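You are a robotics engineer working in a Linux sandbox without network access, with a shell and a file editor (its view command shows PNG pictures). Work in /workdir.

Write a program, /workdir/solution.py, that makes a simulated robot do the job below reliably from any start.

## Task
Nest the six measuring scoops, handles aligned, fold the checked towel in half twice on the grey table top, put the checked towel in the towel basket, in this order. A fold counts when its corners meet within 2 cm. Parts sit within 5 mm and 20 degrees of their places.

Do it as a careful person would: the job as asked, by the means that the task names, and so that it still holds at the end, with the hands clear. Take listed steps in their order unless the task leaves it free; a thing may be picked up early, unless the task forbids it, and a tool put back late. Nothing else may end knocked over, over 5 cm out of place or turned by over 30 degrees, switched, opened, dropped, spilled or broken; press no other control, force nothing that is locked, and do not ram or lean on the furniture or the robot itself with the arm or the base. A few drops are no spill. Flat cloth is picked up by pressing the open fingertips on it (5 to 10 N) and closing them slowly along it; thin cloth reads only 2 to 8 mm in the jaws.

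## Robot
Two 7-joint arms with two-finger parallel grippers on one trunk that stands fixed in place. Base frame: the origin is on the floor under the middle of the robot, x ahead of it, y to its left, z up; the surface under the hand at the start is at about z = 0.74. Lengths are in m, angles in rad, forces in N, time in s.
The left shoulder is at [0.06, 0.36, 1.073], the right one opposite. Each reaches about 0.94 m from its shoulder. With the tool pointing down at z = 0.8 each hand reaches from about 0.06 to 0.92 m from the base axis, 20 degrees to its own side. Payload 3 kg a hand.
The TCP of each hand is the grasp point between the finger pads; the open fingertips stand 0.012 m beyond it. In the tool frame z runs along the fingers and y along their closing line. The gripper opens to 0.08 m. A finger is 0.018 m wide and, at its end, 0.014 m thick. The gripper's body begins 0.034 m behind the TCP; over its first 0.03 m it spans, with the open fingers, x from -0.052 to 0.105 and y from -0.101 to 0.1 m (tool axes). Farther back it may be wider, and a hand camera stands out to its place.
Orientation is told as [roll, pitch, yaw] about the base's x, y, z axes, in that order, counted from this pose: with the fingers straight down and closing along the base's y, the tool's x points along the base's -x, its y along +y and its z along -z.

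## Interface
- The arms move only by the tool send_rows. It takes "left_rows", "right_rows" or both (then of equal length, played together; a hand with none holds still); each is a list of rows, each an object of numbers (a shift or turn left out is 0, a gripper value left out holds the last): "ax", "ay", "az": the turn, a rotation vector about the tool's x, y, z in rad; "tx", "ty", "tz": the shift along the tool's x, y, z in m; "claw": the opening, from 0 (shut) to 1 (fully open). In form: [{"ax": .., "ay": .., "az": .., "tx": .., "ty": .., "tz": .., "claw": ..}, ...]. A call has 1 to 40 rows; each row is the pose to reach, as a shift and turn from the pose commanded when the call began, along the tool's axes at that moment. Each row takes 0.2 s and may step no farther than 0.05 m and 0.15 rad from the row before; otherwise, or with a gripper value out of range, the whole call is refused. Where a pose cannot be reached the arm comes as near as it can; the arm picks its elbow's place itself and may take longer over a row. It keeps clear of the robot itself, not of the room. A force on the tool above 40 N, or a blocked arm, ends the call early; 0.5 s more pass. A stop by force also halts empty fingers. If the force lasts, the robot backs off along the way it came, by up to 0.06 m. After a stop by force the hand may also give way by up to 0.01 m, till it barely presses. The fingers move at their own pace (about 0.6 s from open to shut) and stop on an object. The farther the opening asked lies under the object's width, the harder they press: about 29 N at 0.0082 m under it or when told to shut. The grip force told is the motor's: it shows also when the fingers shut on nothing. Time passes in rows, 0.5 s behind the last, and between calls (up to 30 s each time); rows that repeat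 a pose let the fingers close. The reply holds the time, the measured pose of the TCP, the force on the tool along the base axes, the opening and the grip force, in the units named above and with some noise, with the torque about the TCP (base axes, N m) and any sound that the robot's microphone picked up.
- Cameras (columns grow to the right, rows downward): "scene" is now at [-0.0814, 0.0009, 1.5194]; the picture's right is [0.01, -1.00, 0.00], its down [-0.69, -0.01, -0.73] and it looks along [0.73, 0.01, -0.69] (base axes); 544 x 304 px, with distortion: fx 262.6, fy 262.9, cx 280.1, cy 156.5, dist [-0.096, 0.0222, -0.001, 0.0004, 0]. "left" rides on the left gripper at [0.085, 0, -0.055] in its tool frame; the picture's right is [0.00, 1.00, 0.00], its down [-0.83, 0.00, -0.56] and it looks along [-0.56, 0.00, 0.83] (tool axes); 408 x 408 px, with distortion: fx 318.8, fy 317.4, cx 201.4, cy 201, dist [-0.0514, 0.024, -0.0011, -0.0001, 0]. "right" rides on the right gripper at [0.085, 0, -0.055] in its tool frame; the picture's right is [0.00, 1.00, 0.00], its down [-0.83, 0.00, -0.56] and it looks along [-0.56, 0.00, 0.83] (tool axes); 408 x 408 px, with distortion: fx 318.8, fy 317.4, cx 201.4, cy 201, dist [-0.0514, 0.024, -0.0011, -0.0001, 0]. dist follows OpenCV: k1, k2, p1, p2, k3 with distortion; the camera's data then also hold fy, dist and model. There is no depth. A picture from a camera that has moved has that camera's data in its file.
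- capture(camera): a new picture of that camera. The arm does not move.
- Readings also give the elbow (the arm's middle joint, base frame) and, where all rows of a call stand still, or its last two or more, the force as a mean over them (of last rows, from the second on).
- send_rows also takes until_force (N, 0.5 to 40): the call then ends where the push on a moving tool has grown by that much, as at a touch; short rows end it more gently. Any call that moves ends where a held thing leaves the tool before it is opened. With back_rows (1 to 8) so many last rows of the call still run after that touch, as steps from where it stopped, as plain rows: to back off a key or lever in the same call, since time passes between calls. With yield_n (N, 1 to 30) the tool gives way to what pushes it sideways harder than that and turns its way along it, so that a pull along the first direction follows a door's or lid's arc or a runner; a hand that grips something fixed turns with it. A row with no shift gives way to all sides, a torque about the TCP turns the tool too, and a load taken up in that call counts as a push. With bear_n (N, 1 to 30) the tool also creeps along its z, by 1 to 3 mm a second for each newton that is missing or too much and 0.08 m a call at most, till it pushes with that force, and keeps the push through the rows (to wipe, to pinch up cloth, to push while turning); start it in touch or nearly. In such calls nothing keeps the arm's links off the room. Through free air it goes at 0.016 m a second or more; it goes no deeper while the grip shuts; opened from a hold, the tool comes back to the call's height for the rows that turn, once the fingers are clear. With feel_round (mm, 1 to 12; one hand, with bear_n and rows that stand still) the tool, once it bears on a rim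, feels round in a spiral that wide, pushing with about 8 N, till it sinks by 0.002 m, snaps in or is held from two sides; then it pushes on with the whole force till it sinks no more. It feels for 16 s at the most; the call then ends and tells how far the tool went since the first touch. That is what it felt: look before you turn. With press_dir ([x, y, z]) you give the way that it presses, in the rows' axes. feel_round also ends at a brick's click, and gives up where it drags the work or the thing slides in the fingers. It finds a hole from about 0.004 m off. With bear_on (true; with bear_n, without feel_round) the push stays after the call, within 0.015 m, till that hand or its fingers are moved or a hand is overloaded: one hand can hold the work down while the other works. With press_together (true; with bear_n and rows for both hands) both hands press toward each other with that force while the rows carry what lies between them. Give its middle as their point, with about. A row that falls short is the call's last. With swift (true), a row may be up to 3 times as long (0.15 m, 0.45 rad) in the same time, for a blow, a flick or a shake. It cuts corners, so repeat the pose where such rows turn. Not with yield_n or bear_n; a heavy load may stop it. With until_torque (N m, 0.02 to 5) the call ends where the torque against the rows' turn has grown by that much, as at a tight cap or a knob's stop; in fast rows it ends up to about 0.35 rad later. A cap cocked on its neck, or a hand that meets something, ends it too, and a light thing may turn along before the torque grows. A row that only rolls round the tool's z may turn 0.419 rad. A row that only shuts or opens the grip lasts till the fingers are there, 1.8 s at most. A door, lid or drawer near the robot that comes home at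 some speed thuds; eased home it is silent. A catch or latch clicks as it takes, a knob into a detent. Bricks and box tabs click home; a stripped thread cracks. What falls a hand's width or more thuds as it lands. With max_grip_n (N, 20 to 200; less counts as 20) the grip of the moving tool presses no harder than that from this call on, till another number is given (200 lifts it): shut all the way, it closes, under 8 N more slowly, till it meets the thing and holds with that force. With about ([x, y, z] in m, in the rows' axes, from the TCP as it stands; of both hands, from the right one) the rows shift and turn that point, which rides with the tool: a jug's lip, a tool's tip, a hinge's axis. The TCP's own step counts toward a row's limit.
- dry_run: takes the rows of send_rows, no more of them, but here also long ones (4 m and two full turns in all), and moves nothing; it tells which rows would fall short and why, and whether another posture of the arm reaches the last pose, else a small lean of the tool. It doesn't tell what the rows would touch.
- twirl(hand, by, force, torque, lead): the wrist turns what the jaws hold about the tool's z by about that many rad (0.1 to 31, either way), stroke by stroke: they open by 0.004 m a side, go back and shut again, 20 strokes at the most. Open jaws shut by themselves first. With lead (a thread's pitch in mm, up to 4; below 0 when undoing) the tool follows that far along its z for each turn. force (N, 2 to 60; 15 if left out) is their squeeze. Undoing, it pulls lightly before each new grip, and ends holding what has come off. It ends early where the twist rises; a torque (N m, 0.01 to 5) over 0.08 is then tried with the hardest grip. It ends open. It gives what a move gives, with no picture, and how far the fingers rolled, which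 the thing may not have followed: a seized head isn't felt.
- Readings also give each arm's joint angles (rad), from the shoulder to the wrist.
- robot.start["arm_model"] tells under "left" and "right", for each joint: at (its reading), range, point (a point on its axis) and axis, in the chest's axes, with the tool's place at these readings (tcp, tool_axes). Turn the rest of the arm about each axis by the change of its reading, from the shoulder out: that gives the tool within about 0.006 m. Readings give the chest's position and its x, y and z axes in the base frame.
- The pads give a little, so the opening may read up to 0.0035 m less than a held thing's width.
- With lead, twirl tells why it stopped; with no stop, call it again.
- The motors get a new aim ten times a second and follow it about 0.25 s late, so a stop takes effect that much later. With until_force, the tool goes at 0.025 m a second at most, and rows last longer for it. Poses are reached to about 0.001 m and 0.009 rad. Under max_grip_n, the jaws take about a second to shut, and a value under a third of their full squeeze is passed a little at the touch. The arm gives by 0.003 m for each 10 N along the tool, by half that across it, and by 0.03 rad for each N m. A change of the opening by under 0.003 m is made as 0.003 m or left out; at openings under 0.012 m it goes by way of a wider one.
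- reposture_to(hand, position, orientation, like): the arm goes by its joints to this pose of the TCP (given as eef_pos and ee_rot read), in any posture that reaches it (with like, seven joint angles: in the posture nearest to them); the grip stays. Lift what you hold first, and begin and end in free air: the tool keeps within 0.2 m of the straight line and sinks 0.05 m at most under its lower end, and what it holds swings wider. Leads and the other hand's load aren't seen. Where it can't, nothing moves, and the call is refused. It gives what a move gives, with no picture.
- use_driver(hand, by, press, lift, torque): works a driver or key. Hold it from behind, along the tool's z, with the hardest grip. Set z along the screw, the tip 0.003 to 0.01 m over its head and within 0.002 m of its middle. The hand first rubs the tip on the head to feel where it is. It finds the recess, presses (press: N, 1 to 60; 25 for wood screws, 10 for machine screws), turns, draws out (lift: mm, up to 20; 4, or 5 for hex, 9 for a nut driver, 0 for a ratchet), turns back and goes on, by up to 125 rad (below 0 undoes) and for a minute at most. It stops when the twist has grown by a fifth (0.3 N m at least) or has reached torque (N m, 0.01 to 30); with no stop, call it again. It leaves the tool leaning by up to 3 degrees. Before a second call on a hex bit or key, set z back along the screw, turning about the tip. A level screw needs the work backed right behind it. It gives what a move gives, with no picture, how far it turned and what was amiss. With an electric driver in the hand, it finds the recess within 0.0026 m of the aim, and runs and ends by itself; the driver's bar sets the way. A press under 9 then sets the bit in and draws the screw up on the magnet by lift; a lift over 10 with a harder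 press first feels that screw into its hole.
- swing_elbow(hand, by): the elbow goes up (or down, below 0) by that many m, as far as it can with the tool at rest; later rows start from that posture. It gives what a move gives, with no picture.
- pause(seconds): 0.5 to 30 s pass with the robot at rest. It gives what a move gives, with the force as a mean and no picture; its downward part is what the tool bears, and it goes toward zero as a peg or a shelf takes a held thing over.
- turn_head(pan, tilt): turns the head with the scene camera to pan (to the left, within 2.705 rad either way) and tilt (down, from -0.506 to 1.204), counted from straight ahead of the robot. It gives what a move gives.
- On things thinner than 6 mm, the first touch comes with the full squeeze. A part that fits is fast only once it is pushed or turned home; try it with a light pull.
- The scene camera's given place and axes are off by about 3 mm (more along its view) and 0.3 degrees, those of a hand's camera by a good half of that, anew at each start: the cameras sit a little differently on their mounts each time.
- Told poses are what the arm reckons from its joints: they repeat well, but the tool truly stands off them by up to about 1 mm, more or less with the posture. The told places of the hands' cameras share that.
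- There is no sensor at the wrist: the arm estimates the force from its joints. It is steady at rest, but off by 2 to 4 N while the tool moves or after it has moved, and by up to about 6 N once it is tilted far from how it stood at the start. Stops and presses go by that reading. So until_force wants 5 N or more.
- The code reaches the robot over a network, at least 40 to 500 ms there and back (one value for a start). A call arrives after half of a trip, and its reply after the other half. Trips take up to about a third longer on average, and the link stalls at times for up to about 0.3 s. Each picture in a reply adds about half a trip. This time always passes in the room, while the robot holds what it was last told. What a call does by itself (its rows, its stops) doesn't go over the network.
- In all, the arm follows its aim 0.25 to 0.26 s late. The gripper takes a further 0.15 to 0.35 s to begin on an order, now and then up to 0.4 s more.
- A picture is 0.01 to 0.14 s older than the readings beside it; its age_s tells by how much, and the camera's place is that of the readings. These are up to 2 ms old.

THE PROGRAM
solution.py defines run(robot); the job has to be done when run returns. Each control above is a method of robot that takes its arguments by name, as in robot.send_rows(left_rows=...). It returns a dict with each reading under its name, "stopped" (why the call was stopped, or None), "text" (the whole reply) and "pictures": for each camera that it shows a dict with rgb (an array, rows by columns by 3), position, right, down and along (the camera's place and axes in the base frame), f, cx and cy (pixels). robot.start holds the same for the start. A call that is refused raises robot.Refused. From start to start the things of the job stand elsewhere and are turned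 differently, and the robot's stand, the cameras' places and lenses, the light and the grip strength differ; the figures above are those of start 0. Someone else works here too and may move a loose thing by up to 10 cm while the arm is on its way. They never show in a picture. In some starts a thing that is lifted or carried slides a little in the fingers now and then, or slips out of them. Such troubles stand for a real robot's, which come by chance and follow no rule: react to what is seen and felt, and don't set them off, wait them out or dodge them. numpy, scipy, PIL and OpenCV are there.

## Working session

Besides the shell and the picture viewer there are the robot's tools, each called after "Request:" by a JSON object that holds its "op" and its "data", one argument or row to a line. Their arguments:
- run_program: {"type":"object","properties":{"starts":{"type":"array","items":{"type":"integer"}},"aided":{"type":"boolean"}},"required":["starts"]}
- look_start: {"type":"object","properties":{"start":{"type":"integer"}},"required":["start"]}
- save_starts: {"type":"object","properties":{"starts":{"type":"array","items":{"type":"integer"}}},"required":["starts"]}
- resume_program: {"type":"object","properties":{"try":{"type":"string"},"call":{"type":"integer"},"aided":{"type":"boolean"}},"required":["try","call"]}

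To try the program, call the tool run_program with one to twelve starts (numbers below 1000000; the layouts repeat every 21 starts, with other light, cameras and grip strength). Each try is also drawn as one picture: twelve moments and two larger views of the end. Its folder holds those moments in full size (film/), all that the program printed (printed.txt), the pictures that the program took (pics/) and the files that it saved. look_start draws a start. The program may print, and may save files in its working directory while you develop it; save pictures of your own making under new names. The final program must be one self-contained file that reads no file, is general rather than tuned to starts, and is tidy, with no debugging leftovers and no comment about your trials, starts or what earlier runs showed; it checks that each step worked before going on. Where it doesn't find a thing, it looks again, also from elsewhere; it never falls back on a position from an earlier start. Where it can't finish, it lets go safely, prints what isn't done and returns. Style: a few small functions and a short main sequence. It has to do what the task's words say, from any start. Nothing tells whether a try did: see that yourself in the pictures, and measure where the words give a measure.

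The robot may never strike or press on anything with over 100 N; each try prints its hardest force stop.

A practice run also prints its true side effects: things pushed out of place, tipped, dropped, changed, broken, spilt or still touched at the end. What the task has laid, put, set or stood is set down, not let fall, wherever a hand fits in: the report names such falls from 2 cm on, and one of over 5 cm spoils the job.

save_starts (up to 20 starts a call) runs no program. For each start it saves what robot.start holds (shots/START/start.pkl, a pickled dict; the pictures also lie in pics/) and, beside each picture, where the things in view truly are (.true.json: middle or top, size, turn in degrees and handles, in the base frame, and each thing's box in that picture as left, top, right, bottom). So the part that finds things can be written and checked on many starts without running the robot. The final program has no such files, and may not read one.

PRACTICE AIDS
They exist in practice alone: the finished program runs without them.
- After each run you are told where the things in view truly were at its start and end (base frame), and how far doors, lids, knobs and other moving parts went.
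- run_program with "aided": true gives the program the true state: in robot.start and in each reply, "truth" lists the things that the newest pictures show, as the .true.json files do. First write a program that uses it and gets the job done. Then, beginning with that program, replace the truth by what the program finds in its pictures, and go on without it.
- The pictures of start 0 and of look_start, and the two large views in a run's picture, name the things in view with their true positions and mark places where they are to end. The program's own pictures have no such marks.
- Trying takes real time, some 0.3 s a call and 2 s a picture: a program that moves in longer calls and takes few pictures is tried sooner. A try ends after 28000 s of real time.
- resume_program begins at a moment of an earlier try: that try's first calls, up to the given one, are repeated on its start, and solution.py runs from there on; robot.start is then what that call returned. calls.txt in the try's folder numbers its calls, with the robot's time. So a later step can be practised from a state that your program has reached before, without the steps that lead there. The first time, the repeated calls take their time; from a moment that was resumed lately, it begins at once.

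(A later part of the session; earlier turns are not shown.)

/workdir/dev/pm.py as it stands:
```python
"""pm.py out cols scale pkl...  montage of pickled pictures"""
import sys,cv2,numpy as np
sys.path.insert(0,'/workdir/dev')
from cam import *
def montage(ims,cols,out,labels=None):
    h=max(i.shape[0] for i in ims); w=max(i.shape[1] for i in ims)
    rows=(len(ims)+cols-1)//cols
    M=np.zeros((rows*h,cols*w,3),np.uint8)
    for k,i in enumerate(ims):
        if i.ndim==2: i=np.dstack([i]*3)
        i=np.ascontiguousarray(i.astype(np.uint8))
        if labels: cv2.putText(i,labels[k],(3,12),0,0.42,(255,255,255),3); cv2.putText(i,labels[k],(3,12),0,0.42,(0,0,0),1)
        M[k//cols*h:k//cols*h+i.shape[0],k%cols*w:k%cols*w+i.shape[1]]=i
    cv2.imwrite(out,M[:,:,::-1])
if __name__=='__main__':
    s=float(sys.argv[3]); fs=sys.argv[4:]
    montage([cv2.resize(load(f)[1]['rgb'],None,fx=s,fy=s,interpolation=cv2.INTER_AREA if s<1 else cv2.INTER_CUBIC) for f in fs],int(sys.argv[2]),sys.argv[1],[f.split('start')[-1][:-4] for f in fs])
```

```bash
cd /workdir; cat src/b_see.py
```

```text
# ---------------------------------------------------------------- seeing

def greenness(rgb):
    return np.log(rgb) @ np.float32([-0.5, 1, -0.5])


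def warmth(rgb):
    return np.log(rgb) @ np.float32([1, 0, -1])


def likeness(rgb, scoops):
    """From 0 to 1: how strongly each pixel shows the colour of one of these scoops."""
    chroma = rgb @ np.exp(2j * np.pi / 3 * np.arange(3)) / rgb.sum(axis=-1)
    total = np.zeros(chroma.shape)
    for scoop in scoops:
        low, high = np.radians(scoop.hues)
        inside = wrapped(np.angle(chroma), low + np.pi) < high
        total += inside * np.clip(np.abs(chroma) / scoop.chroma - 0.5, 0, 1)
    return ndimage.grey_closing(total, 4)


def morph(mask, operation, size):
    kernel = cv2.getStructuringElement(cv2.MORPH_ELLIPSE, (int(size / PIXEL) | 1,) * 2)
    return cv2.morphologyEx(mask.astype(np.uint8), operation, kernel) > 0


def largest(mask):
    labels, count = ndimage.label(mask)
    return labels == np.bincount(labels[mask], minlength=2)[1:].argmax() + 1 if count else mask


def grid(middle, reach, z):
    """The points of a level patch, PIXEL apart."""
    axes = [np.arange(m - r, m + r, PIXEL) for m, r in zip(middle, np.broadcast_to(reach, 2))]
    return np.stack(np.broadcast_arrays(axes[0][:, None], axes[1], z), axis=-1)


class View:
    """A picture with its camera's place in the table's frame."""

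    def __init__(self, picture, origin):
        self.picture = picture
        self.place = picture["position"] - origin
        self.axes = np.array([picture[key] for key in ("right", "down", "along")])
        self.rgb = cv2.GaussianBlur(np.float32(picture["rgb"]), (0, 0), 0.8) + 4

    def sample(self, image, points, outside=0.0):
        """The values of an image of this camera where it shows these points."""
        picture = self.picture
        x, y, z = np.moveaxis((points - self.place) @ self.axes.T, -1, 0)
        x, y = (np.clip(v / np.maximum(z, 1e-3), -1, 1) for v in (x, y))
        k1, k2, p1, p2, k3 = picture["dist"]
        r2 = x * x + y * y
        scale = 1 + r2 * (k1 + r2 * (k2 + r2 * k3))
        u = picture["cx"] + picture["f"] * (x * scale + 2 * p1 * x * y + p2 * (r2 + 2 * x * x))
        v = picture["cy"] + picture["fy"] * (y * scale + p1 * (r2 + 2 * y * y) + 2 * p2 * x * y)
        return ndimage.map_coordinates(image, [v, u], order=1, cval=outside)

    def table_grey(self):
        """The colour of the grey top, which is the commonest colour in the upper picture."""
        rgb = cv2.blur(self.rgb, (5, 5))[:len(self.rgb) * 2 // 3].reshape(-1, 3)
        green = greenness(rgb)
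        counts, bounds = np.histogram(green, np.arange(-0.3, 0.3, 0.003))
        commonest = bounds[ndimage.gaussian_filter1d(counts, 1.5).argmax()] + 0.0015
        rgb = rgb[np.abs(green - commonest) < 0.008]
        return np.median(rgb / rgb[:, 1:2], axis=0)


def front_edge(view):
    """The x of the longest sharp step in colour across the picture, leaving green things out."""
    points = grid(view.place[:2] - [0.1, 0], (0.12, 0.3), 0.0)[:, ::3]
    steps = 0
    for image in (np.log(view.rgb[..., 1]), 2 * warmth(view.rgb)):
        image = ndimage.median_filter(view.sample(image, points), (13, 3))
        steps = np.hypot(steps, ndimage.gaussian_filter(image, (2, 1), order=(1, 0)))
    green = morph(view.sample(greenness(view.rgb), points) > 0.07, cv2.MORPH_DILATE, 0.005)
    scores = np.where(green, 0, steps / (steps + 0.03)).mean(axis=1)
    return points[scores.argmax(), 0, 0] if scores.max() > 0.3 else None


def cloth_points(view, points):
    """Those of the points that the towel covers: its green stripes with the gaps filled."""
    green, warm = (view.sample(colour(view.rgb), points) for colour in (greenness, warmth))
    green = np.where((warm > -0.35) & (warm < 0.42), green, 0)
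    checks = morph(green > 0.2, cv2.MORPH_OPEN, 0.005)
    stripes = morph(ndimage.uniform_filter(green, 3) > 0.058, cv2.MORPH_OPEN, 0.005)
    stripes &= morph(checks, cv2.MORPH_DILATE, 0.062)
    return points[largest(morph(stripes, cv2.MORPH_CLOSE, 0.045))][:, :2]


def corner(cloth, outward):
    """The cloth's corner that lies outermost along both of the two outward axes."""
    spread = cloth @ np.transpose(outward)
    tip = np.median(spread[np.argsort(spread.sum(axis=1))[-60:]], axis=0)
    close = spread[distance(spread, tip) < 0.025]
    return np.percentile(close, 99, axis=0) @ np.asarray(outward)


def corners_of(cloth, ahead):
    """The cloth's four corners, as seen along that one of its axes which is nearest to ahead."""
    angle = np.radians(cv2.minAreaRect(np.float32(cloth))[2])
    angle += np.round((ahead - angle) / (np.pi / 2)) * np.pi / 2
    return np.array([corner(cloth, turned(np.diag(signs), angle))
                     for signs in ((-1, 1), (-1, -1), (1, -1), (1, 1))])


def scoop_guess(view, pile):
    """The rough [x, y, z, heading of the handle] of a scoop with those nested in it, or None."""
    scoop, colour = pile[0], likeness(view.rgb, pile)
    points = grid((0.24, 0.33), (0.26, 0.36), RIM_Z)
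    depth = ndimage.distance_transform_edt(morph(view.sample(colour, points) > 0.7, cv2.MORPH_CLOSE, 0.007))
    if not 0.6 < depth.max() * PIXEL / scoop.radius < 1.5:
        return None
    cup = points[depth >= depth.max() - 1].mean(axis=0)
    guesses = [np.array([*cup, angle]) for angle in np.arange(-np.pi, np.pi, 0.05)]
    along = np.linspace(scoop.radius + 0.012, scoop.handle_end - 0.006, 12)
    rays = np.stack(np.broadcast_arrays(along[:, None], [-0.017, -0.005, 0.005, 0.017], 0), axis=-1)
    return max(guesses, key=lambda at: (view.sample(colour, on_scoop(rays, at)) @ [-1, 2, 2, -1]).sum())


def on_scoop(points, at):
    return np.concatenate([turned(points[..., :2], at[3]), points[..., 2:]], axis=-1) + at[:3]


def silhouette(view, scoop, at, wall):
    """Points of a scoop's outline in this view, in its own axes, and the way outward from each."""
    radial = heading(np.linspace(0.6, 2 * np.pi - 0.6, CUP_POINTS)).T
    along = np.linspace(scoop.radius + 0.004, scoop.handle_end - 0.002, 20)
    top = np.vstack([scoop.radius * radial,
                     *([(x, side * HANDLE_WIDTH / 2) for x in along] for side in (1, -1)),
                     [(scoop.handle_end, y) for y in np.linspace(-0.006, 0.006, 8)]])
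    outward = np.vstack([radial, [(0, 1)] * 20, [(0, -1)] * 20, [(1, 0)] * 8])
    eye = turned(view.place[:2] - at[:2], -at[3])
    facing = np.sum((eye - top) * outward, axis=1) > TAPER * (view.place[2] - at[2])
    drop = (facing * np.repeat([wall, 0.003], [CUP_POINTS, 48]))[:, None]
    return np.hstack([top - TAPER * drop * outward, -drop]), np.hstack([outward, 0 * drop])


def scoop_fit(view, pile, guess, held=(), wall=CUP_HEIGHT):
    """Fit a scoop's outline. Gives [x, y, z, heading] and how well its visible part matches."""
    outline, outward = (part[:CUP_POINTS if pile[1:] else None] for part in silhouette(view, pile[0], guess, wall))
    colour = likeness(view.rgb, pile)
    colour[ndimage.binary_dilation(likeness(view.rgb, held) > 0.5, iterations=3)] = np.nan

    def contrast(at, band):
        offsets = np.multiply.outer(np.linspace(-band, band, 8), outward)
        profile = view.sample(colour, on_scoop(outline + offsets, at), np.nan)
        return profile[:4].mean(axis=0) - profile[4:].mean(axis=0)

    def misfit(at, band):
        return 1.5 * (at[3] - guess[3]) ** 2 - np.nansum(contrast(at, band)) / len(outline)

    at = guess
    for band in (0.008, 0.003, 0.0012):
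        simplex = at + np.vstack([np.zeros(4), np.diag([1, 1, 2, 15]) * band / 2])
        at = optimize.minimize(misfit, at, (band,), "Nelder-Mead",
                               options={"initial_simplex": simplex, "xatol": 1e-4, "fatol": 1e-3}).x
    cup = contrast(at, 0.003)[:CUP_POINTS]
    return at, np.nansum(cup) / max(np.isfinite(cup).sum(), 0.35 * CUP_POINTS)


def handle_fan(view, nest, aligned):
    """The middle and the width of the angle that the nest's handles cover."""
    angles = aligned + np.arange(-1.3, 1.3, 0.01)
    ring = np.c_[nest[:2] + 0.062 * heading(angles).T, np.full_like(angles, RIM_Z + 2.5 * NEST_STEP)]
    covered = angles[ndimage.binary_opening(view.sample(likeness(view.rgb, SCOOPS), ring) > 0.8, iterations=3)]
    expect(len(covered), "the handles are not in sight")
    return (covered[0] + covered[-1]) / 2, covered[-1] - covered[0]


def towel_in(view):
    return cloth_points(view, grid((0.22, view.place[1]), (0.29, 0.32), 0.002))


def basket_in(view):
    points = grid((0.26, view.place[1]), (0.25, 0.32), BASKET_RIM_Z)
    tan = view.sample(warmth(view.rgb), points) > 0.45
    return points[largest(morph(tan, cv2.MORPH_OPEN, 0.005))][:, :2]
```

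```bash
cd /workdir; cat src/c_act.py
```

```text
# ---------------------------------------------------------------- looking round

def park_left(rig, y):
    here = rig.pose("left")
    rig.move({"left": [shifted(here, z=max(0.0, 0.18 - here[2])), pose((0.1, y), 0.24, 0.5)]})


def survey(rig, x, y):
    """A picture straight down from high over a place, by the right hand."""
    here = rig.pose("right")
    clear = shifted(here, z=max(0.0, 0.15 - here[2]))
    rig.move({"right": [clear, overhead((x, y), 0.5, np.pi, 0.59)]}, opening=FULL_OPENING)
    return rig.look("right")


def find_table(rig):
    """Put the frame's origin on the table's front edge."""
    rig.move({"left": [pose((0.5, 0.3), 0.3, 0.0)]})
    for x, y in ((0.62, -0.1), (0.55, -0.2), (0.7, -0.3)):
        edge = front_edge(survey(rig, x, y))
        if edge is not None:
            rig.origin[0] = edge
            return
    raise Trouble("the table's edge is not in sight")


def find_flat(rig, outline_in, y, ahead=0.0):
    """The corners of the towel or of the basket, looked for from over y and then from beside it."""
    for y in (y, y - 0.2, y + 0.2):
        for _ in range(3):
            y = np.clip(y, -0.65, 0.15)
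            outline = outline_in(survey(rig, 0.11, y))
            if len(outline) * PIXEL ** 2 < 0.012:
                break
            if np.abs(outline[:, 1] - y).max() < 0.275:
                return corners_of(outline, ahead)
            y = outline[:, 1].mean()
    raise Trouble("it is not in sight")


# ---------------------------------------------------------------- the scoops

def find_pile(rig, pile, seen, hover, held=()):
    """Measure a scoop, with those nested in it, from the pose that hover gives for its place."""
    scoop = pile[0]
    for lookout in (None, (0.3, 0.15), (0.3, 0.45), (0.15, 0.0)):
        if lookout:
            rig.move({"left": [pose((0.07, lookout[0]), 0.32, 0.0, left=lookout[1])]})
            view = rig.look("left")
            seen.update({other: scoop_guess(view, [other]) for other in SCOOPS if seen[other] is None})
            seen[scoop] = scoop_guess(view, pile)
        for _ in range(3):
            at = seen[scoop]
            if at is None:
                break
            rig.move({"left": [hover(at)]}, 0.03)
            view = rig.look("left")
            guess = at if held else scoop_guess(view, pile)
            found, match = (None, 0) if guess is None else scoop_fit(view, pile, guess, held)
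            seen[scoop] = found if match > 0.5 else None
            if match > 0.5:
                found[2] = found[2] if found[2] > RIM_Z + 0.02 else RIM_Z
                if distance(found[:2], at[:2]) < 0.015:
                    return found, view
    raise Trouble(f"the {scoop.name} scoop is nowhere to be seen upright")


def find_nest(rig, count, seen, yaw):
    return find_pile(rig, SCOOPS[:count], seen, lambda at: pose(at[:2], 0.15, yaw))


def in_nest(level, nest, aligned):
    return np.array([*nest[:2], RIM_Z + level * NEST_STEP, aligned])


def pinch(scoop, at, grip, above=0.0):
    """The pose that has a scoop's wall between the fingers. grip: its turn from the handle, and a side."""
    yaw = wrapped(at[3] + grip[0])
    outward = grip[1] * heading(yaw + np.pi / 2)
    wall = at[:2] + (scoop.radius - 0.0025) * outward
    return placing([0, 0, FINGERTIP], pose(wall, at[2] - 0.015 + above, yaw, *(-TAPER * outward)))


def room_at(point, seen):
    """How far a point lies from the nearest cup or handle."""
    gaps = []
    for scoop, at in seen.items():
        if at is not None:
            x, y = turned(point - at[:2], -at[3])
            gaps += [np.hypot(x, y) - scoop.radius,
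                     np.hypot(x - np.clip(x, 0, scoop.handle_end), y) - HANDLE_WIDTH / 2]
    return min(gaps)


def best_grip(scoop, at, aligned, seen):
    """The grip that leaves the outer finger room, and the wrist least turned before and after."""
    def cost(grip):
        before, after = wrapped(np.array([at[3], aligned]) + grip[0])
        finger = at[:2] + (scoop.radius + 0.0145) * grip[1] * heading(before + np.pi / 2)
        return ((before + 0.2) ** 4 + (after - 0.2) ** 4 + 100 * (max(abs(before), abs(after)) > 1.95)
                + finger[0] - 3000 * room_at(finger, seen))

    return min(((turn, side) for turn in np.arange(16) * np.pi / 8 for side in (1, -1)), key=cost)


def holds_wall(rig):
    return 0.002 < rig.width("left") < 0.008


def lower(rig, tool, height):
    """Go over a pose at that height and feel down to it. Tells whether nothing was in the way."""
    here = rig.pose("left")
    rig.move({"left": [shifted(place, z=height - place[2]) for place in (here, tool)]}, 0.02)
    rig.move({"left": [tool]}, 0.005, until_force=6)
    return rig.pose("left")[2] < tool[2] + 0.008


def insert(rig, level, grip, aligned, seen):
    """Turn the held scoop, carry it over the nest, line it up by sight and lower it."""
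    scoop = SCOOPS[level]

    def over(place):
        return pinch(scoop, in_nest(level, place, aligned), grip, 0.06)

    turn = over(seen[scoop])
    rig.move({"left": [shifted(rig.pose("left"), z=turn[2] - rig.pose("left")[2]), turn]}, 0.02)
    nest, view = find_pile(rig, SCOOPS[:level], seen, over, [scoop])
    goal = in_nest(level, nest, aligned)
    expected = goal + (shifted(rig.pose("left"), z=0.06) - over(nest))[:4]
    held, match = scoop_fit(view, [scoop], expected)
    expect(match > 0.45 and holds_wall(rig), "it has slipped")
    aim = goal + (expected - held) * [1, 1, 0, 0]
    expect(lower(rig, pinch(scoop, aim, grip, 0.013), turn[2]), "it does not go in")
    seen[scoop] = goal


def add_scoop(rig, level, aligned, seen):
    """Pinch a scoop by its wall and put it into the nest; if it will not go in, put it back."""
    scoop = SCOOPS[level]
    at, _ = find_pile(rig, [scoop], seen, lambda at: pinch(scoop, at, best_grip(scoop, at, aligned, seen), 0.085))
    grip = best_grip(scoop, at, aligned, seen)
    try:
        rig.move({"left": [pinch(scoop, at, grip, above) for above in (0.085, 0.028)]})
        expect(lower(rig, pinch(scoop, at, grip), rig.pose("left")[2]), "the fingers met something")
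        rig.stay(["left"], [0.0], max_grip_n=30)
        expect(holds_wall(rig), "it is not in the jaws")
        insert(rig, level, grip, aligned, seen)
    except Trouble:
        if holds_wall(rig):
            lower(rig, pinch(scoop, at, grip), 0.135)
        raise
    finally:
        rig.stay(["left"], [0.014], max_grip_n=200)
        rig.rise(["left"], 0.04)
        rig.stay(["left"], [PINCH_OPENING])


def is_nested(rig, level, aligned, seen):
    nest, view = find_nest(rig, level + 1, seen, rig.pose("left")[3])
    goal = in_nest(level, nest, aligned)
    at, match = scoop_fit(view, [SCOOPS[level]], goal, wall=NEST_STEP)
    return match > 0.55 and np.all(np.abs(at - goal)[:3] < [0.01, 0.01, 0.015])


def align_handles(rig, aligned, seen):
    """Where the handles fan out, squeeze them together between the fingers."""
    for _ in range(3):
        nest, view = find_nest(rig, len(SCOOPS), seen, wrapped(aligned, -1))
        aligned, width = handle_fan(view, nest, aligned)
        if width < 0.44:
            return
        around = pose(nest[:2] + 0.064 * heading(aligned), RIM_Z + FINGERTIP - 0.006, wrapped(aligned, -1))
        rig.stay(["left"], [min(0.06 * width + 0.015, FULL_OPENING)])
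        if lower(rig, around, 0.095):
            rig.stay(["left"], [0.0], max_grip_n=20)
            rig.stay(["left"], [0.03], max_grip_n=200)
        rig.rise(["left"], 0.05)
    raise Trouble("could not align the handles")


def nest_scoops(rig):
    seen = dict.fromkeys(SCOOPS)
    rig.move({"right": [pose((0.0, -0.3), 0.3, np.pi)]})
    rig.stay(["left"], [PINCH_OPENING])
    aligned = find_nest(rig, 1, seen, 0.0)[0][3]
    for level in range(1, len(SCOOPS)):
        persist(rig, f"nest the {SCOOPS[level].name} scoop", add_scoop, is_nested, level, aligned, seen)
    align_handles(rig, aligned, seen)


# ---------------------------------------------------------------- the towel

def own_heading(corners):
    return azimuth(corners[2] + corners[3] - corners[0] - corners[1])


def slide(rig, corners, goal):
    """Press on the towel and slide it until its corners lie at goal: a wide one with both hands."""
    if distance(corners[0], corners[1]) > 0.3:
        presses = {"left": ([0.69, 0.07, 0.02, 0.22], 1.3), "right": ([0.07, 0.69, 0.22, 0.02], -1.3)}
        opening, base = 0.04, own_heading(corners)
    else:
        presses, opening, base = {"right": ([0.25] * 4, np.pi)}, FULL_OPENING, 0.0
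    turn = wrapped(own_heading(goal) - own_heading(corners))
    starts = {hand: pose(share @ corners, 0.023, yaw + base) for hand, (share, yaw) in presses.items()}
    rig.move({hand: [shifted(start, z=0.1), start] for hand, start in starts.items()}, opening=opening)
    rig.stay(presses, [opening] * 6, bear_n=7)
    rig.move({hand: [pose(share @ goal, rig.pose(hand)[2], yaw + base + turn)]
              for hand, (share, yaw) in presses.items()}, 0.008, bear_n=7)
    rig.rise(presses, 0.06)
    if "left" in presses:
        park_left(rig, goal[:, 1].mean() + 0.38)


def bring_to_edge(rig, corners, aim, target, slack):
    """Slide the towel until the point that aim names lies at target, and its heading is 0."""
    for _ in range(6):
        anchor, ahead = aim(corners)
        if np.all(np.abs([*(anchor - target), ahead]) < [0.003, 0.02, slack]):
            return corners
        goal = turned(corners - anchor, -ahead) + target + [0.04 * (abs(ahead) > 0.5), 0]
        slide(rig, corners, goal)
        corners = find_flat(rig, towel_in, goal[:, 1].mean(), own_heading(goal))
    raise Trouble("the towel will not lie at the table's edge")


def see_corner(rig, hand, near, outward, beyond=-np.inf):
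    """A corner of the towel from close by, leaving out what lies before x = beyond."""
    points = grid(near - 0.01 * np.array(outward), 0.06, 0.002)
    cloth = cloth_points(rig.look(hand), points[points[:, 0, 0] > beyond])
    expect(len(cloth) > 300, "the towel's corner is not in sight")
    found = corner(cloth, np.diag(outward))
    expect(distance(found, near) < 0.035, "the towel's corner is not where it was")
    return found


def grip_flap(rig, flaps):
    """Take what sticks out over the table's edge by its faces: one finger rises under it."""
    tilt, low = 0.36, -0.021

    def finger_at(flap, x, z, opening=FULL_OPENING):
        tool = pose((x, flap[1]), z, flap[3], tilt, flap[5])
        return placing([0, np.sign(flap[3]) * opening / 2, FINGERTIP], tool)

    under = {hand: flap[0] + 0.005 for hand, flap in flaps.items()}
    rig.move({hand: [finger_at(flap, under[hand] - 0.015, 0.03)] for hand, flap in flaps.items()},
             opening=FULL_OPENING)
    rig.move({hand: [finger_at(flap, under[hand] - back, low) for back in (0.015, 0.0)]
              for hand, flap in flaps.items()}, 0.015)
    rise = [(0.1, 0.22), (0.23, 0.43), (0.39, 0.62), (0.57, 0.78), (0.78, 0.91), (1.0, 1.0)]
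    openings = [*np.arange(0.075, 0.014, -0.005), 0.0, 0.0, 0.0, 0.0]
    rig.play({hand: [finger_at(flap, under[hand] + a * (-0.004 - under[hand]), low + b * (0.004 - low))
                     for a, b in rise] for hand, flap in flaps.items()}, [FULL_OPENING] * len(rise))
    rig.play({hand: [finger_at(flap, -0.004, 0.004, max(opening + 0.005, 0.012)) for opening in openings]
              for hand, flap in flaps.items()}, openings)
    check_cloth(rig, flaps)


def check_cloth(rig, hands):
    for hand in hands:
        expect(rig.width(hand) > 0.0009, f"the towel is not in the {hand} hand")


def draw_in(rig, corners, flaps, watched, to):
    """Take the towel by its near edge and draw that to x = to. Gives how far it lay to the left."""
    rig.move({hand: [pose((0.008, flap[1]), 0.13, flap[3], 0.0, flap[5])] for hand, flap in flaps.items()},
             opening=FULL_OPENING)
    off = np.mean([see_corner(rig, hand, corners[k], (-1, SIDE[hand])) - corners[k]
                   for hand, k in watched.items()], axis=0)
    expect(np.linalg.norm(off) < 0.015, "the towel has been moved")
    grip_flap(rig, {hand: shifted(flap, y=off[1]) for hand, flap in flaps.items()})
    rig.rise(flaps, 0.025)
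    carry(rig, flaps, 0.02, (to, off[1], 0.058))
    return off[1]


def fingertips(flaps, x, aside, z, lean=0.0):
    """The poses that hold the flaps taut, with the fingertips at x (one for both, or each its own)."""
    return {hand: placing([0, 0, FINGERTIP], pose((own_x, flap[1] + aside + SIDE[hand] * 0.0015),
                                                  z, flap[3], lean, flap[5]))
            for (hand, flap), own_x in zip(flaps.items(), np.broadcast_to(x, 2))}


def carry(rig, flaps, step, *stops):
    rig.move({hand: [fingertips(flaps, *stop)[hand] for stop in stops] for hand in flaps}, step)
    check_cloth(rig, flaps)


def fold_over(rig, corners, flaps, watched, draw_to, skew):
    """Lay the near edge on the far one. watched names the near corner that a hand's camera follows."""
    aside = draw_in(rig, corners, flaps, watched, draw_to)
    near_y = corners[list(watched.values()), 1].mean()
    far = {hand: np.array([FAR_EDGE, corners[3 - k, 1] + aside]) for hand, k in watched.items()}
    radius = distance(corners[1], corners[2]) / 2 - FLAP_FALL
    x, aside = FAR_EDGE - FLAP_FALL, np.mean([y for _, y in far.values()]) - near_y + skew
    carry(rig, flaps, 0.015, (x - 1.1 * radius, aside, 0.75 * radius),
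          (x - 0.55 * radius, aside, 0.68 * radius), (x - 0.035, aside, 0.07))
    far = {hand: see_corner(rig, hand, place, (1, SIDE[hand]), x - 0.02) for hand, place in far.items()}
    x = np.array([x for x, _ in far.values()]) - FLAP_FALL
    aside = np.mean([y for _, y in far.values()]) - near_y + skew
    carry(rig, flaps, 0.008, (x - 0.03, aside, 0.032, LAY_LEAN), (x, aside, 0.024, LAY_LEAN))
    openings = np.arange(0.012, 0.061, 0.006)
    rig.play({hand: [fingertips(flaps, x + opening / 2, aside, 0.024, LAY_LEAN)[hand] for opening in openings]
              for hand in flaps}, openings)
    rig.rise(flaps, 0.05)
    rig.move({hand: [shifted(rig.pose(hand), -0.06, SIDE[hand] * 0.03, 0.09)] for hand in flaps})


def fold_first(rig, lane):
    def aim(corners):
        return corners[:2].mean(axis=0), azimuth(corners[0] - corners[1]) - np.pi / 2

    corners = bring_to_edge(rig, find_flat(rig, towel_in, lane), aim, (-0.013, lane), 0.012)
    flaps = {"left": pose(corners[0] - [0, 0.015], 0, 1.5), "right": pose(corners[1] + [0, 0.015], 0, -1.5)}
    fold_over(rig, corners, flaps, {"left": 0, "right": 1}, -0.076, 0.007)
    park_left(rig, lane + 0.38)


def fold_second(rig, lane):
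    def aim(corners):
        return corners[1], azimuth(corners[2] - corners[1])

    middle = np.clip(0.0, lane - 0.08, lane + 0.06)
    corners = bring_to_edge(rig, find_flat(rig, towel_in, lane, np.pi / 2), aim, (-0.014, middle - 0.076), 0.025)
    flaps = {"left": pose(corners[1] + [0, 0.137], 0, -np.pi / 2, left=-0.15),
             "right": pose(corners[1] + [0, 0.017], 0, np.pi / 2, left=0.15)}
    fold_over(rig, corners, flaps, {"right": 1}, -0.162, 0.0)
    park_left(rig, lane + 0.38)


def lay_in_basket(rig, lane):
    """Lift the folded towel by its four corners and lay it along the basket's diagonal."""
    def aim(corners):
        return corners[1], azimuth(corners[3] - corners[1])

    corners = bring_to_edge(rig, find_flat(rig, towel_in, lane, np.pi / 2), aim, (-0.032, lane - 0.06), 0.08)
    basket = find_flat(rig, basket_in, lane - 0.39)
    rig.move({"right": [pose((0.008, corners[1, 1] - 0.02), 0.14, np.pi / 2)]})
    grip_flap(rig, {"right": pose(corners[1], 0, np.pi / 2)})
    length = distance(corners[1], corners[3]) - 0.028
    rig.rise(["right"], 0.03)
    rig.move({"right": [pose((0.028, corners[1, 1]), length + 0.07, np.pi / 2)]}, 0.02)
    check_cloth(rig, ["right"])
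    angle = own_heading(basket) - 0.645
    end, along = basket.mean(axis=0) - 0.092 * heading(angle), heading(angle)

    def at(back, z, lean=0.2 * along):
        return pose(end + back * along, z, np.pi / 2 + angle, *lean)

    rig.move({"right": [at(length - 0.02, length + 0.07, (0.2, 0))]}, 0.02)
    rig.stay(["right"], [None] * 4)
    check_cloth(rig, ["right"])
    rig.move({"right": [at(length - 0.02, length, (0.2, 0)), at(0.42 * length + 0.02, 0.62 * length),
                        at(0.02, 0.074), at(0.0, 0.03)]}, 0.015)
    rig.move({"right": [at(-0.006, 0.03)]}, 0.002, opening=0.024)
    rig.move({"right": [at(-0.018, 0.05), at(-0.02, 0.11)]}, 0.008)
    find_flat(rig, towel_in, basket[:, 1].mean())


# ---------------------------------------------------------------- the job

def persist(rig, task, attempt, has_worked, *arguments):
    """Attempt a task until it is seen to have worked."""
    for _ in range(4):
        try:
            attempt(rig, *arguments)
        except Trouble as trouble:
            print(f"Trying to {task}: {trouble}.")
        if has_worked(rig, *arguments):
            return
    raise Trouble(f"could not {task}")


def towel_lane(rig):
    park_left(rig, 0.3)
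    towel = find_flat(rig, towel_in, -0.05)
    middle = towel[:, 1].mean()
    basket = find_flat(rig, basket_in, middle - 0.38)
    return np.clip(basket[:, 1].max() + 0.267, middle - 0.035, middle + 0.035)


def run(robot):
    rig = Rig(robot)
    try:
        find_table(rig)
        nest_scoops(rig)
        lane = towel_lane(rig)
        for step in (fold_first, fold_second, lay_in_basket):
            step(rig, lane)
    except Trouble as trouble:
        print("not done:", trouble)
```

```bash
cd /workdir; cat dev/mk.sh; cat dev/wrap.py; cat dev/xc.py; cat dev/x2.py; cat dev/x3.py; cat dev/tl.py; cat dev/mock.py
```

```text
#!/bin/bash
# mk.sh [extra files]: builds the development solution.py
cd /workdir; cat src/a_rig.py src/b_see.py src/c_act.py "$@" dev/wrap.py > solution.py; python3 -m py_compile solution.py && python3 -m pyflakes solution.py 2>/dev/null


# ======== development wrapper ========
import builtins, pickle, inspect, traceback
np.set_printoptions(precision=4, suppress=True, linewidth=200)
def log(*a):
    with open('log.txt','a') as f: builtins.print(*a,file=f)
def print(*a): log('PRINT',*a); builtins.print(*a)
def mm(c): return np.round(np.array(c)*1000).astype(int).tolist()
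class Spy:
    def __init__(s,robot):
        s.r=robot; s.start=robot.start; s.Refused=robot.Refused; s.n=0; s.k=0; s.truth={}; s.note(robot.start); s.t=0
    def note(s,r):
        for t in r.get('truth',[]) or []:
            if 'centre' in t: s.truth[t['name'].split()[0]]=t
    def where(s):
        return '>'.join(f.function for f in inspect.stack(0)[::-1] if f.function not in ('run','_run','where','call','move','play','stay','rise','look','w','persist','<listcomp>','<dictcomp>') and f.filename==__file__)
    def __getattr__(s,name):
        def call(**kw):
            r=getattr(s.r,name)(**kw); s.k+=1; wh=s.where()
            if name=='capture':
                s.n+=1; s.note(r); r2=dict(r); r2['origin']=RIG[0].origin.copy(); r2['grey']=dict(RIG[0].grey); r2['where']=wh
                with open('v%02d_%s_%s.pkl'%(s.n,kw['camera'][0],wh.split('>')[-1]),'wb') as f: pickle.dump(r2,f)
            else:
                s.t=r['clock']
                with open('arm.txt','a') as f: builtins.print(s.k,'%.1f'%r['clock'],wh,*[np.round(r[h+k],3 if k in('_eef_pos',) else 4 if 'width' in k else 2).tolist() for h in HANDS for k in ('_eef_pos','_ee_rot','_grip_width','_force','_elbow')],file=f)
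                if r.get('stopped'): log('  STOP',s.k,wh,r['stopped'][:90])
                odd=[l for l in r['text'].splitlines() if any(w in l for w in ('reach','other arm','thud','sound'))]
                if odd: log('  NOTE',s.k,wh,' | '.join(odd)[:260])
            return r
        return call
RIG=[]
def traced(name,show):
    f=globals()[name]
    def w(*a,**k):
        out=f(*a,**k)
        try: show(out,*a,**k)
        except Exception: log(traceback.format_exc())
        return out
    w.__name__=name; globals()[name]=w
def T(name): return RIG[0].robot.truth.get(name)
def tcorn():
    t=T('checked'); return None if t is None or 'own_corners' not in t else np.array(t['own_corners'])-RIG[0].origin*[0,0,1]-[0.5125,0,0]
def show_fit(out,view,pile,guess,*a,**k):
    scoop=pile[0]; t=T(scoop.name); at,q=out; caller=[f.function for f in inspect.stack(0)[2:] if f.function[0]!='<' and f.function!='find_pile'][0]; e=''
    if t:
        a=np.radians(t['yaw']); tr=np.r_[np.array(t['centre'][:2])-RIG[0].origin[:2]-(scoop.handle_end-scoop.radius)/2*heading(a),t['foot_top_z'][1]-0.74,a]
        e='err %s %.0f tilt %s'%(mm((at-tr)[:3]),np.degrees(wrapped(at[3]-tr[3])),t['tilt'])
    log('    fit',RIG[0].robot.n,caller,scoop.name,mm(at[:3]),'%.0f q%.2f'%(np.degrees(at[3]),q),e)
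def show_flat(out,rig,outline_in,*a):
    c=tcorn(); e=''
    if c is not None and outline_in is towel_in: e='true %s top %s'%(mm(c),T('checked')['top_z'])
    log('  flat',rig.robot.n,'t=%.0f'%rig.robot.t,outline_in.__name__,mm(out),mm(distance(out,np.roll(out,1,0))),e)
def show_corner(out,rig,hand,near,*a):
    c=tcorn(); log('  corner',rig.robot.n,hand,mm(out),'expected',mm(near),'' if c is None else mm(c))
def show_step(name):
    return lambda out,rig,*a,**k: log('DONE',name,'call',rig.robot.k,'t=%.0f'%rig.robot.t,out if out is not None else '', 'w',rig.width('left'),rig.width('right'))
def struth(rig,s):
    t=T(s.name); a=np.radians(t['yaw']); return np.r_[np.array(t['centre'][:2])-rig.origin[:2]-(s.handle_end-s.radius)/2*heading(a),t['foot_top_z'][1]-0.74,a]
def show_nested(out,rig,level,*a):
    if T('teal'): log('  NESTED',out,level,[(*mm((struth(rig,s)-struth(rig,SCOOPS[0]))[:3]),int(T(s.name)['yaw']-T('teal')['yaw'])) for s in SCOOPS[1:level+1] if T(s.name)])
    else: log('  NESTED',out,level)
traced('is_nested',show_nested)
traced('handle_fan',lambda o,*a: (log('  fan',np.round(o,2)),show_nested('fan',RIG[0],5)))
traced('scoop_fit',show_fit); traced('find_flat',show_flat); traced('see_corner',show_corner)
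traced('find_table',lambda o,rig: log('edge',rig.origin[0]))
for _n in ('nest_scoops','fold_first','fold_second','lay_in_basket','grip_flap','towel_lane'):
    if _n in globals(): traced(_n,show_step(_n))
traced('check_cloth',lambda o,rig,hands: log('  widths',[rig.width(h) for h in hands]))
_init=Rig.__init__
def _i(s,robot): _init(s,robot); RIG[:]=[s]
Rig.__init__=_i
_run=run
def run(robot):
    _run(Spy(robot))


import os, re
def start_no():
    m = re.search(r'start(\d+)', os.getcwd())
    return int(m.group(1)) if m else 0

def peek(rig, tag, hand='right'):
    rig.look(hand)
    c = tcorn()
    tip = [rig.pose(h)[:3] + tool_axes(rig.pose(h)) @ [0, 0, FINGERTIP] for h in HANDS]
    if c is not None:
        log('   ', tag, rig.robot.n, 'tips', mm(tip), 'rel', mm(c[:2] - tip), 'err', mm(c[0] - c[3]), mm(c[1] - c[2]), 'far', mm(c[[3, 2], :2]), 'top', T('checked')['top_z'])

def prelude(rig):
    find_table(rig)
    rig.move({"left": [pose((0.04, 0.33), 0.3, 0.0)]})
    rig.look('left')
    return towel_lane(rig)

def coda(rig):
    try:
        rig.robot.turn_head(pan=-2.0, tilt=-0.5)
    except Exception as e:
        pass

def struth(rig, scoop):
    t = T(scoop.name); a = np.radians(t['yaw'])
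    return np.r_[np.array(t['centre'][:2]) - rig.origin[:2] - (scoop.handle_end - scoop.radius) / 2 * heading(a), t['foot_top_z'][1] - 0.74, a]

def speek(rig, scoop, tag):
    rig.look('left'); t = T(scoop.name); p = rig.pose('left')
    rel = turned(np.array(t['centre'][:2]) - rig.origin[:2] - p[:2], -p[3])
    log('   ', scoop.name, tag, rig.robot.n, 't=%.1f' % rig.robot.t, 'z', mm(p[2]), 'rel', mm([*rel, t['centre'][2] - 0.74 - p[2]]), 'tilt', t['tilt'], 'yaw', t['yaw'], 'foot', mm(t['foot_top_z'][0] - 0.74), 'w', rig.width('left'), 'elbow', mm(rig.state['left_elbow']))

def pinch(scoop, at, depth=0.015):
    yaw = wrapped(at[3] - np.pi / 2, -0.8)
    return placing([0, 0, FINGERTIP], pose(at[:2] - (scoop.radius - 0.0025) * heading(at[3]), at[2] - depth, yaw, *(0.05 * heading(at[3]))))

def run(robot):
    rig = Rig(robot); rig.origin[0] = 0.5125
    rig.move({"left": [pose((0.04, 0.33), 0.3, 0.0)]}, opening=0.02)
    rig.look('left')
    for level, scoop in enumerate(SCOOPS):
        if not level: continue
        for attempt in range(3):
            try:
                at = struth(rig, scoop); g = pinch(scoop, at)
                rig.move({'left': [shifted(g, z=0.07)]}, opening=0.02)
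                speek(rig, scoop, 'hover')
                if T(scoop.name)['tilt'] > 10: return
                g = pinch(scoop, struth(rig, scoop))
                rig.move({'left': [shifted(g, z=0.025)]})
                expect(not rig.move({'left': [g]}, 0.01, until_force=7), 'met')
                rig.stay(['left'], [0.0], max_grip_n=30)
                speek(rig, scoop, 'shut')
                goal = struth(rig, SCOOPS[level - 1]) + [0, 0, NEST_STEP, 0]; goal[3] = np.pi / 2
                down = pinch(scoop, goal); over = shifted(down, z=0.06)
                rig.move({'left': [pose(g[:2], over[2], *g[3:])]}, 0.02)
                speek(rig, scoop, 'up')
                rig.move({'left': [(rig.pose('left') + over) / 2]}, 0.02)
                speek(rig, scoop, 'half')
                rig.move({'left': [over]}, 0.02)
                speek(rig, scoop, 'over')
                rig.move({'left': [shifted(down, z=0.013)]}, 0.005, until_force=6)
                speek(rig, scoop, 'down')
                rig.stay(['left'], [0.014], max_grip_n=200)
                rig.rise(['left'], 0.06)
                rig.look('left')
                log('  nest', [(mm((struth(rig, s) - struth(rig, SCOOPS[0]))[:3]), T(s.name)['yaw']) for s in SCOOPS[:level + 1]])
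                break
            except Trouble as e:
                print('setback', e); speek(rig, scoop, 'lost'); rig.stay(['left'], [0.02], max_grip_n=200); rig.rise(['left'], 0.06)
                rig.move({"left": [pose((0.04, 0.33), 0.3, 0.0)]}, opening=0.02); speek(rig, scoop, 'seen')
    coda(rig)

def run(robot):
    rig = Rig(robot); rig.origin[0] = 0.5125
    try:
        nest_scoops(rig)
    except Trouble as e:
        print('not done', e)
    park_left(rig, 0.3)
    coda(rig)
"""tl.py run : towel errors by stage from the logs (corners relative to c2)"""
import sys,re,glob,numpy as np
for d in sorted(glob.glob('/workdir/runs/%s_start*'%sys.argv[1]),key=lambda s:int(s.split('start')[1])):
    out=[];stage=None;last=None;w=[]
    try: L=open(d+'/log.txt').read().splitlines()
    except: continue
    def sp(c): return int(round(np.linalg.norm(c[:,None]-c[None],axis=-1).max()))
    for l in L:
        if l.startswith('DONE'): 
            n=l.split()[1]
            if n in('fold_first','fold_second'): stage=n
            if n=='grip_flap': w.append(l.split(' w ')[1])
            if n=='lay_in_basket' and last is not None: out.append('END %d %s'%(sp(last),(last-last[2])[[0,1,3]].tolist()))
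        m=re.search(r'towel_in .* true (\[\[.*\]\])',l)
        if m:
            c=np.array(eval(m.group(1))); last=c
            if stage=='fold_first': out.append('F1 %s %s'%((c[0]-c[3])[:2].tolist(),(c[1]-c[2])[:2].tolist()))
            if stage=='fold_second': out.append('F2 %d %s'%(sp(c),(c-c[2])[[0,1,3],:2].tolist()))
            stage=None
    print(d.split('start')[1],' | '.join(out).replace(', ',','),'w',w[-1:] )
"""Kinematic stand-in with scripted vision: catches crashes and row limits in src/."""
import pickle,glob,sys,os,numpy as np
from scipy.spatial.transform import Rotation as Rot
DOWN=np.diag([-1.,1,-1])
class Refused(Exception): pass
class Mock:
    Refused=Refused
    def __init__(s):
        s.start=pickle.load(open('/workdir/shots/7/start.pkl','rb')); s.r=dict(s.start); s.n=0
    def send_rows(s,**kw):
        r=dict(s.r); r['stopped']=None; r['pictures']={}; r['text']=''
        for h in ('left','right'):
            rows=kw.get(h+'_rows')
            if not rows: continue
            n=len(rows); assert 1<=n<=40,n
            p0=np.array(r[h+'_eef_pos']); R0=Rot.from_euler('xyz',r[h+'_ee_rot']).as_matrix()@DOWN; p,R=p0,R0
            for w in rows:
                assert all(type(v) is float for v in w.values()),w
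                q=p0+R0@[w.get(k,0) for k in('tx','ty','tz')]; Q=R0@Rot.from_rotvec([w.get(k,0) for k in('ax','ay','az')]).as_matrix()
                assert np.linalg.norm(q-p)<=0.05 and Rot.from_matrix(R.T@Q).magnitude()<=0.15,('step',s.n,np.linalg.norm(q-p),Rot.from_matrix(R.T@Q).magnitude())
                p,R=q,Q
                if 'claw' in w: assert 0<=w['claw']<=1; r[h+'_grip_width']=max(0.08*w['claw'],0.0035 if 'max_grip_n' in kw else 0.002)
            r[h+'_eef_pos']=p.tolist(); r[h+'_ee_rot']=Rot.from_matrix(R@DOWN).as_euler('xyz').tolist()
        r['clock']+=0.2*n+0.7; s.r=r; s.n+=1; return r
    def capture(s,camera): return dict(stopped=None,text='',pictures={camera:s.start['pictures'][camera]})
os.makedirs('/tmp/mock',exist_ok=True); os.chdir('/tmp/mock'); os.system('rm -f /tmp/mock/*')
src=open('/workdir/solution.py').read()
FAKE='''
W={s:np.array(p) for s,p in zip(SCOOPS,[(0.11,0.36,RIM_Z,1.57),(0.22,0.36,RIM_Z,1.57),(0.32,0.35,RIM_Z,1.57),(0.27,0.48,RIM_Z,-1.57),(0.16,0.49,RIM_Z,-1.57),(0.08,0.5,RIM_Z,-1.57)])}
S={'c':np.array([[.012,.261],[.054,-.16],[.369,-.139],[.327,.282]])}
def front_edge(v): return 0.5125
def scoop_guess(v,p): return W[p[0]].copy()
FAN=[0.3,0.6]
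def handle_fan(v,n,a): return a,FAN.pop()
def scoop_fit(v,p,g,*a,**k): return np.array(g),0.8
def fill(c): a=np.linspace(0,1,300)[:,None,None]; b=a.swapaxes(0,1); return (c[0]*(1-a)*(1-b)+c[1]*a*(1-b)+c[2]*a*b+c[3]*(1-a)*b).reshape(-1,2)
def towel_in(v): return fill(S['c'])
def basket_in(v): return fill(np.array([[.07,-.215],[.07,-.465],[.35,-.465],[.35,-.215]]))
def see_corner(rig,hand,near,*a,**k): return np.array(near)
_sl=slide
def slide(rig,c,g,*a,**k): _sl(rig,c,g,*a,**k); S['c']=g
_fo=fold_over
def fold_over(rig,c,*a,**k):
    _fo(rig,c,*a,**k); d=distance(c[1],c[2])/2; S['c']=np.array([[.2-d,c[0,1]],[.2-d,c[1,1]],[.2,c[1,1]],[.2,c[0,1]]])
'''
k='# ======== development wrapper'
src=src.replace(k,FAKE+k) if k in src else src+FAKE
open('/tmp/mock/s.py','w').write(src)
import runpy
m=Mock(); runpy.run_path('/tmp/mock/s.py')['run'](m); print('ok',m.n,'calls',m.r['clock'],'s')
```

```bash
cd /workdir; ls runs | tail -30; python3 dev/tl.py 029; python3 dev/tl.py 028; cat dev/x1.py; cat dev/om.py
```

```text
030_start24
030_start41
030_start44
030_start47
030_start49
030_start52
031_start56
031_start57
031_start58
031_start59
031_start60
031_start61
031_start62
031_start63
031_start64
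031_start65
031_start66
031_start67
032_start62
032_start64
032_start65
032_start67
032_start68
032_start69
032_start70
032_start71
032_start72
032_start73
032_start74
032_start75
44 F1 [6,3] [-7,5] w ['0.0029 0.0029']
45 F1 [10,0] [-4,6] | F2 17 [[12,-4],[0,2],[11,12]] | END 18 [[-14,2,-11],[-3,-5,-1],[-4,-11,-11]] w ['0.0598 0.0068']
46 F1 [20,-1] [-3,3] | F2 33 [[24,1],[3,1],[22,24]] | END 171 [[-24,-8,-13],[-4,-3,-9],[129,-84,-15]] w ['0.0595 0.0034']
47 F1 [20,1] [5,9] | F2 28 [[18,2],[0,-1],[14,23]] | END 149 [[-14,-15,4],[1,-4,-3],[68,-132,-6]] w ['0.0596 0.0033']
48  w []
49  w []
50 F1 [2,3] [-12,6] | F2 21 [[6,-7],[-2,12],[3,-5]] | END 24 [[-7,5,-3],[2,-11,-3],[14,1,-14]] w ['0.06 0.0046']
51 F1 [8,4] [2,14] | F2 27 [[20,-4],[-7,-3],[13,3]] | END 28 [[-14,-1,10],[6,2,-3],[-6,-11,-15]] w ['0.0597 0.0078']
52 F1 [12,2] [-5,6] | F2 12 [[8,-3],[-1,4],[6,9]] | END 26 [[-8,3,-3],[1,-2,-2],[4,-15,-17]] w ['0.0598 0.0073']
53 F1 [20,2] [1,6] | F2 24 [[17,-2],[2,-1],[14,19]] | END 24 [[-18,-5,-4],[-3,-2,-1],[-7,-23,-3]] w ['0.0597 0.0041']
54 F1 [12,4] [1,10] | F2 13 [[6,-5],[-1,-1],[2,7]] | END 21 [[-11,2,-9],[-2,-1,-1],[2,-14,-15]] w ['0.0601 0.005']
55 F1 [8,4] [0,11] | F2 20 [[18,0],[-2,1],[13,9]] | END 25 [[-18,-3,-8],[2,-3,-2],[-2,-19,-16]] w ['0.0602 0.0046']
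0 F1 [2,10] [4,15] w ['0.0022 0.002']
1 F1 [12,2] [-2,6] w ['0.0019 0.0019']
2 F1 [10,9] [9,12] w ['0.0021 0.0019']
3 F1 [2,10] [4,15] w ['0.0019 0.0019']
4 F1 [-2,6] [-6,9] w ['0.0016 0.002']
5 F1 [8,7] [2,10] w ['0.0019 0.0019']
6 F1 [-6,14] [0,16] w ['0.0019 0.0019']
7 F1 [6,5] [0,11] w ['0.0021 0.0019']
8 F1 [6,8] [2,14] w ['0.0018 0.0018']
9 F1 [-4,11] [0,14] w ['0.0022 0.002']
10 F1 [4,4] [-10,5] w ['0.0019 0.0019']
11 F1 [0,9] [-2,12] w ['0.002 0.002']

VARS = [dict(z=0.02, lean=-0.35, opening=0.06, short=0.020, one=1, app=(-0.015, 0.04)),
        dict(z=0.032, lean=-0.35, opening=0.04, short=0.023, one=0, app=(-0.012, 0.045)),
        dict(z=0.045, lean=-0.6, opening=0.03, short=0.025, one=0, app=(-0.012, 0.055)),
        dict(z=0.03, lean=-0.35, opening=0.04, short=0.019, one=0, app=(-0.035, 0.03))]

def lay_down(rig, at, through, fold):
    v = VARS[V % 4]; lean, z, opening = v['lean'], v['z'], v['opening']
    log('variant', V % 4, v)
    through(0.008, at(*v['app'], lean, 0), at(0, z, lean, 0))
    peek(rig, 'laid')
    if v['one']:
        ops = np.arange(0.012, opening + 0.001, 0.006)
        stops = [at(o / 2 * np.cos(lean), max(z + o / 2 * np.sin(lean), 0.010 - (o / 2 + 0.014) * np.sin(lean)), lean, 0) for o in ops]
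        rig.play({h: [s[h] for s in stops] for h in HANDS}, list(ops))
    else:
        rig.stay(HANDS, [opening])
    peek(rig, 'open')
    rig.rise(HANDS, 0.05)
    peek(rig, 'up')

def run(robot):
    global V, FIRST_FOLD
    V = start_no()
    FIRST_FOLD = FIRST_FOLD._replace(spread=0.0015, short=VARS[V % 4]['short'])
    rig = Rig(robot)
    try:
        lane = prelude(rig)
        fold_first(rig, lane)
        find_flat(rig, towel_in, lane, np.pi / 2)
    except Trouble as trouble:
        print("not done:", trouble)
    coda(rig)
"""om.py out cols res x0 x1 dy pkl...  ortho montage with true corners (table frame x0..x1, +-dy round the towel)"""
import sys,cv2,numpy as np
sys.path.insert(0,'/workdir/dev')
from pm import *
res,x0,x1,dy=map(float,sys.argv[3:7]); ims=[]
for f in sys.argv[7:]:
    r,p=load(f); t=[t for t in r.get('truth',[]) if t['name'].startswith('checked')]
    y=t[0]['centre'][1] if t else p['position'][1]
    o=ortho(p,x0+.5125,x1+.5125,y-dy,y+dy,0.742,res).astype(np.float32); o=np.ascontiguousarray(np.clip(o*190/np.percentile(o,95),0,255).astype(np.uint8))
    for k,c in enumerate(t[0]['own_corners'] if t else []): cv2.circle(o,(int((y+dy-c[1])/res),int((x1+.5125-c[0])/res)),2,[(255,0,0),(255,255,0),(0,0,255),(255,0,255)][k],-1)
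    ims.append(o)
montage(ims,int(sys.argv[2]),sys.argv[1],[f.split('start')[-1][:-4] for f in sys.argv[7:]])
```

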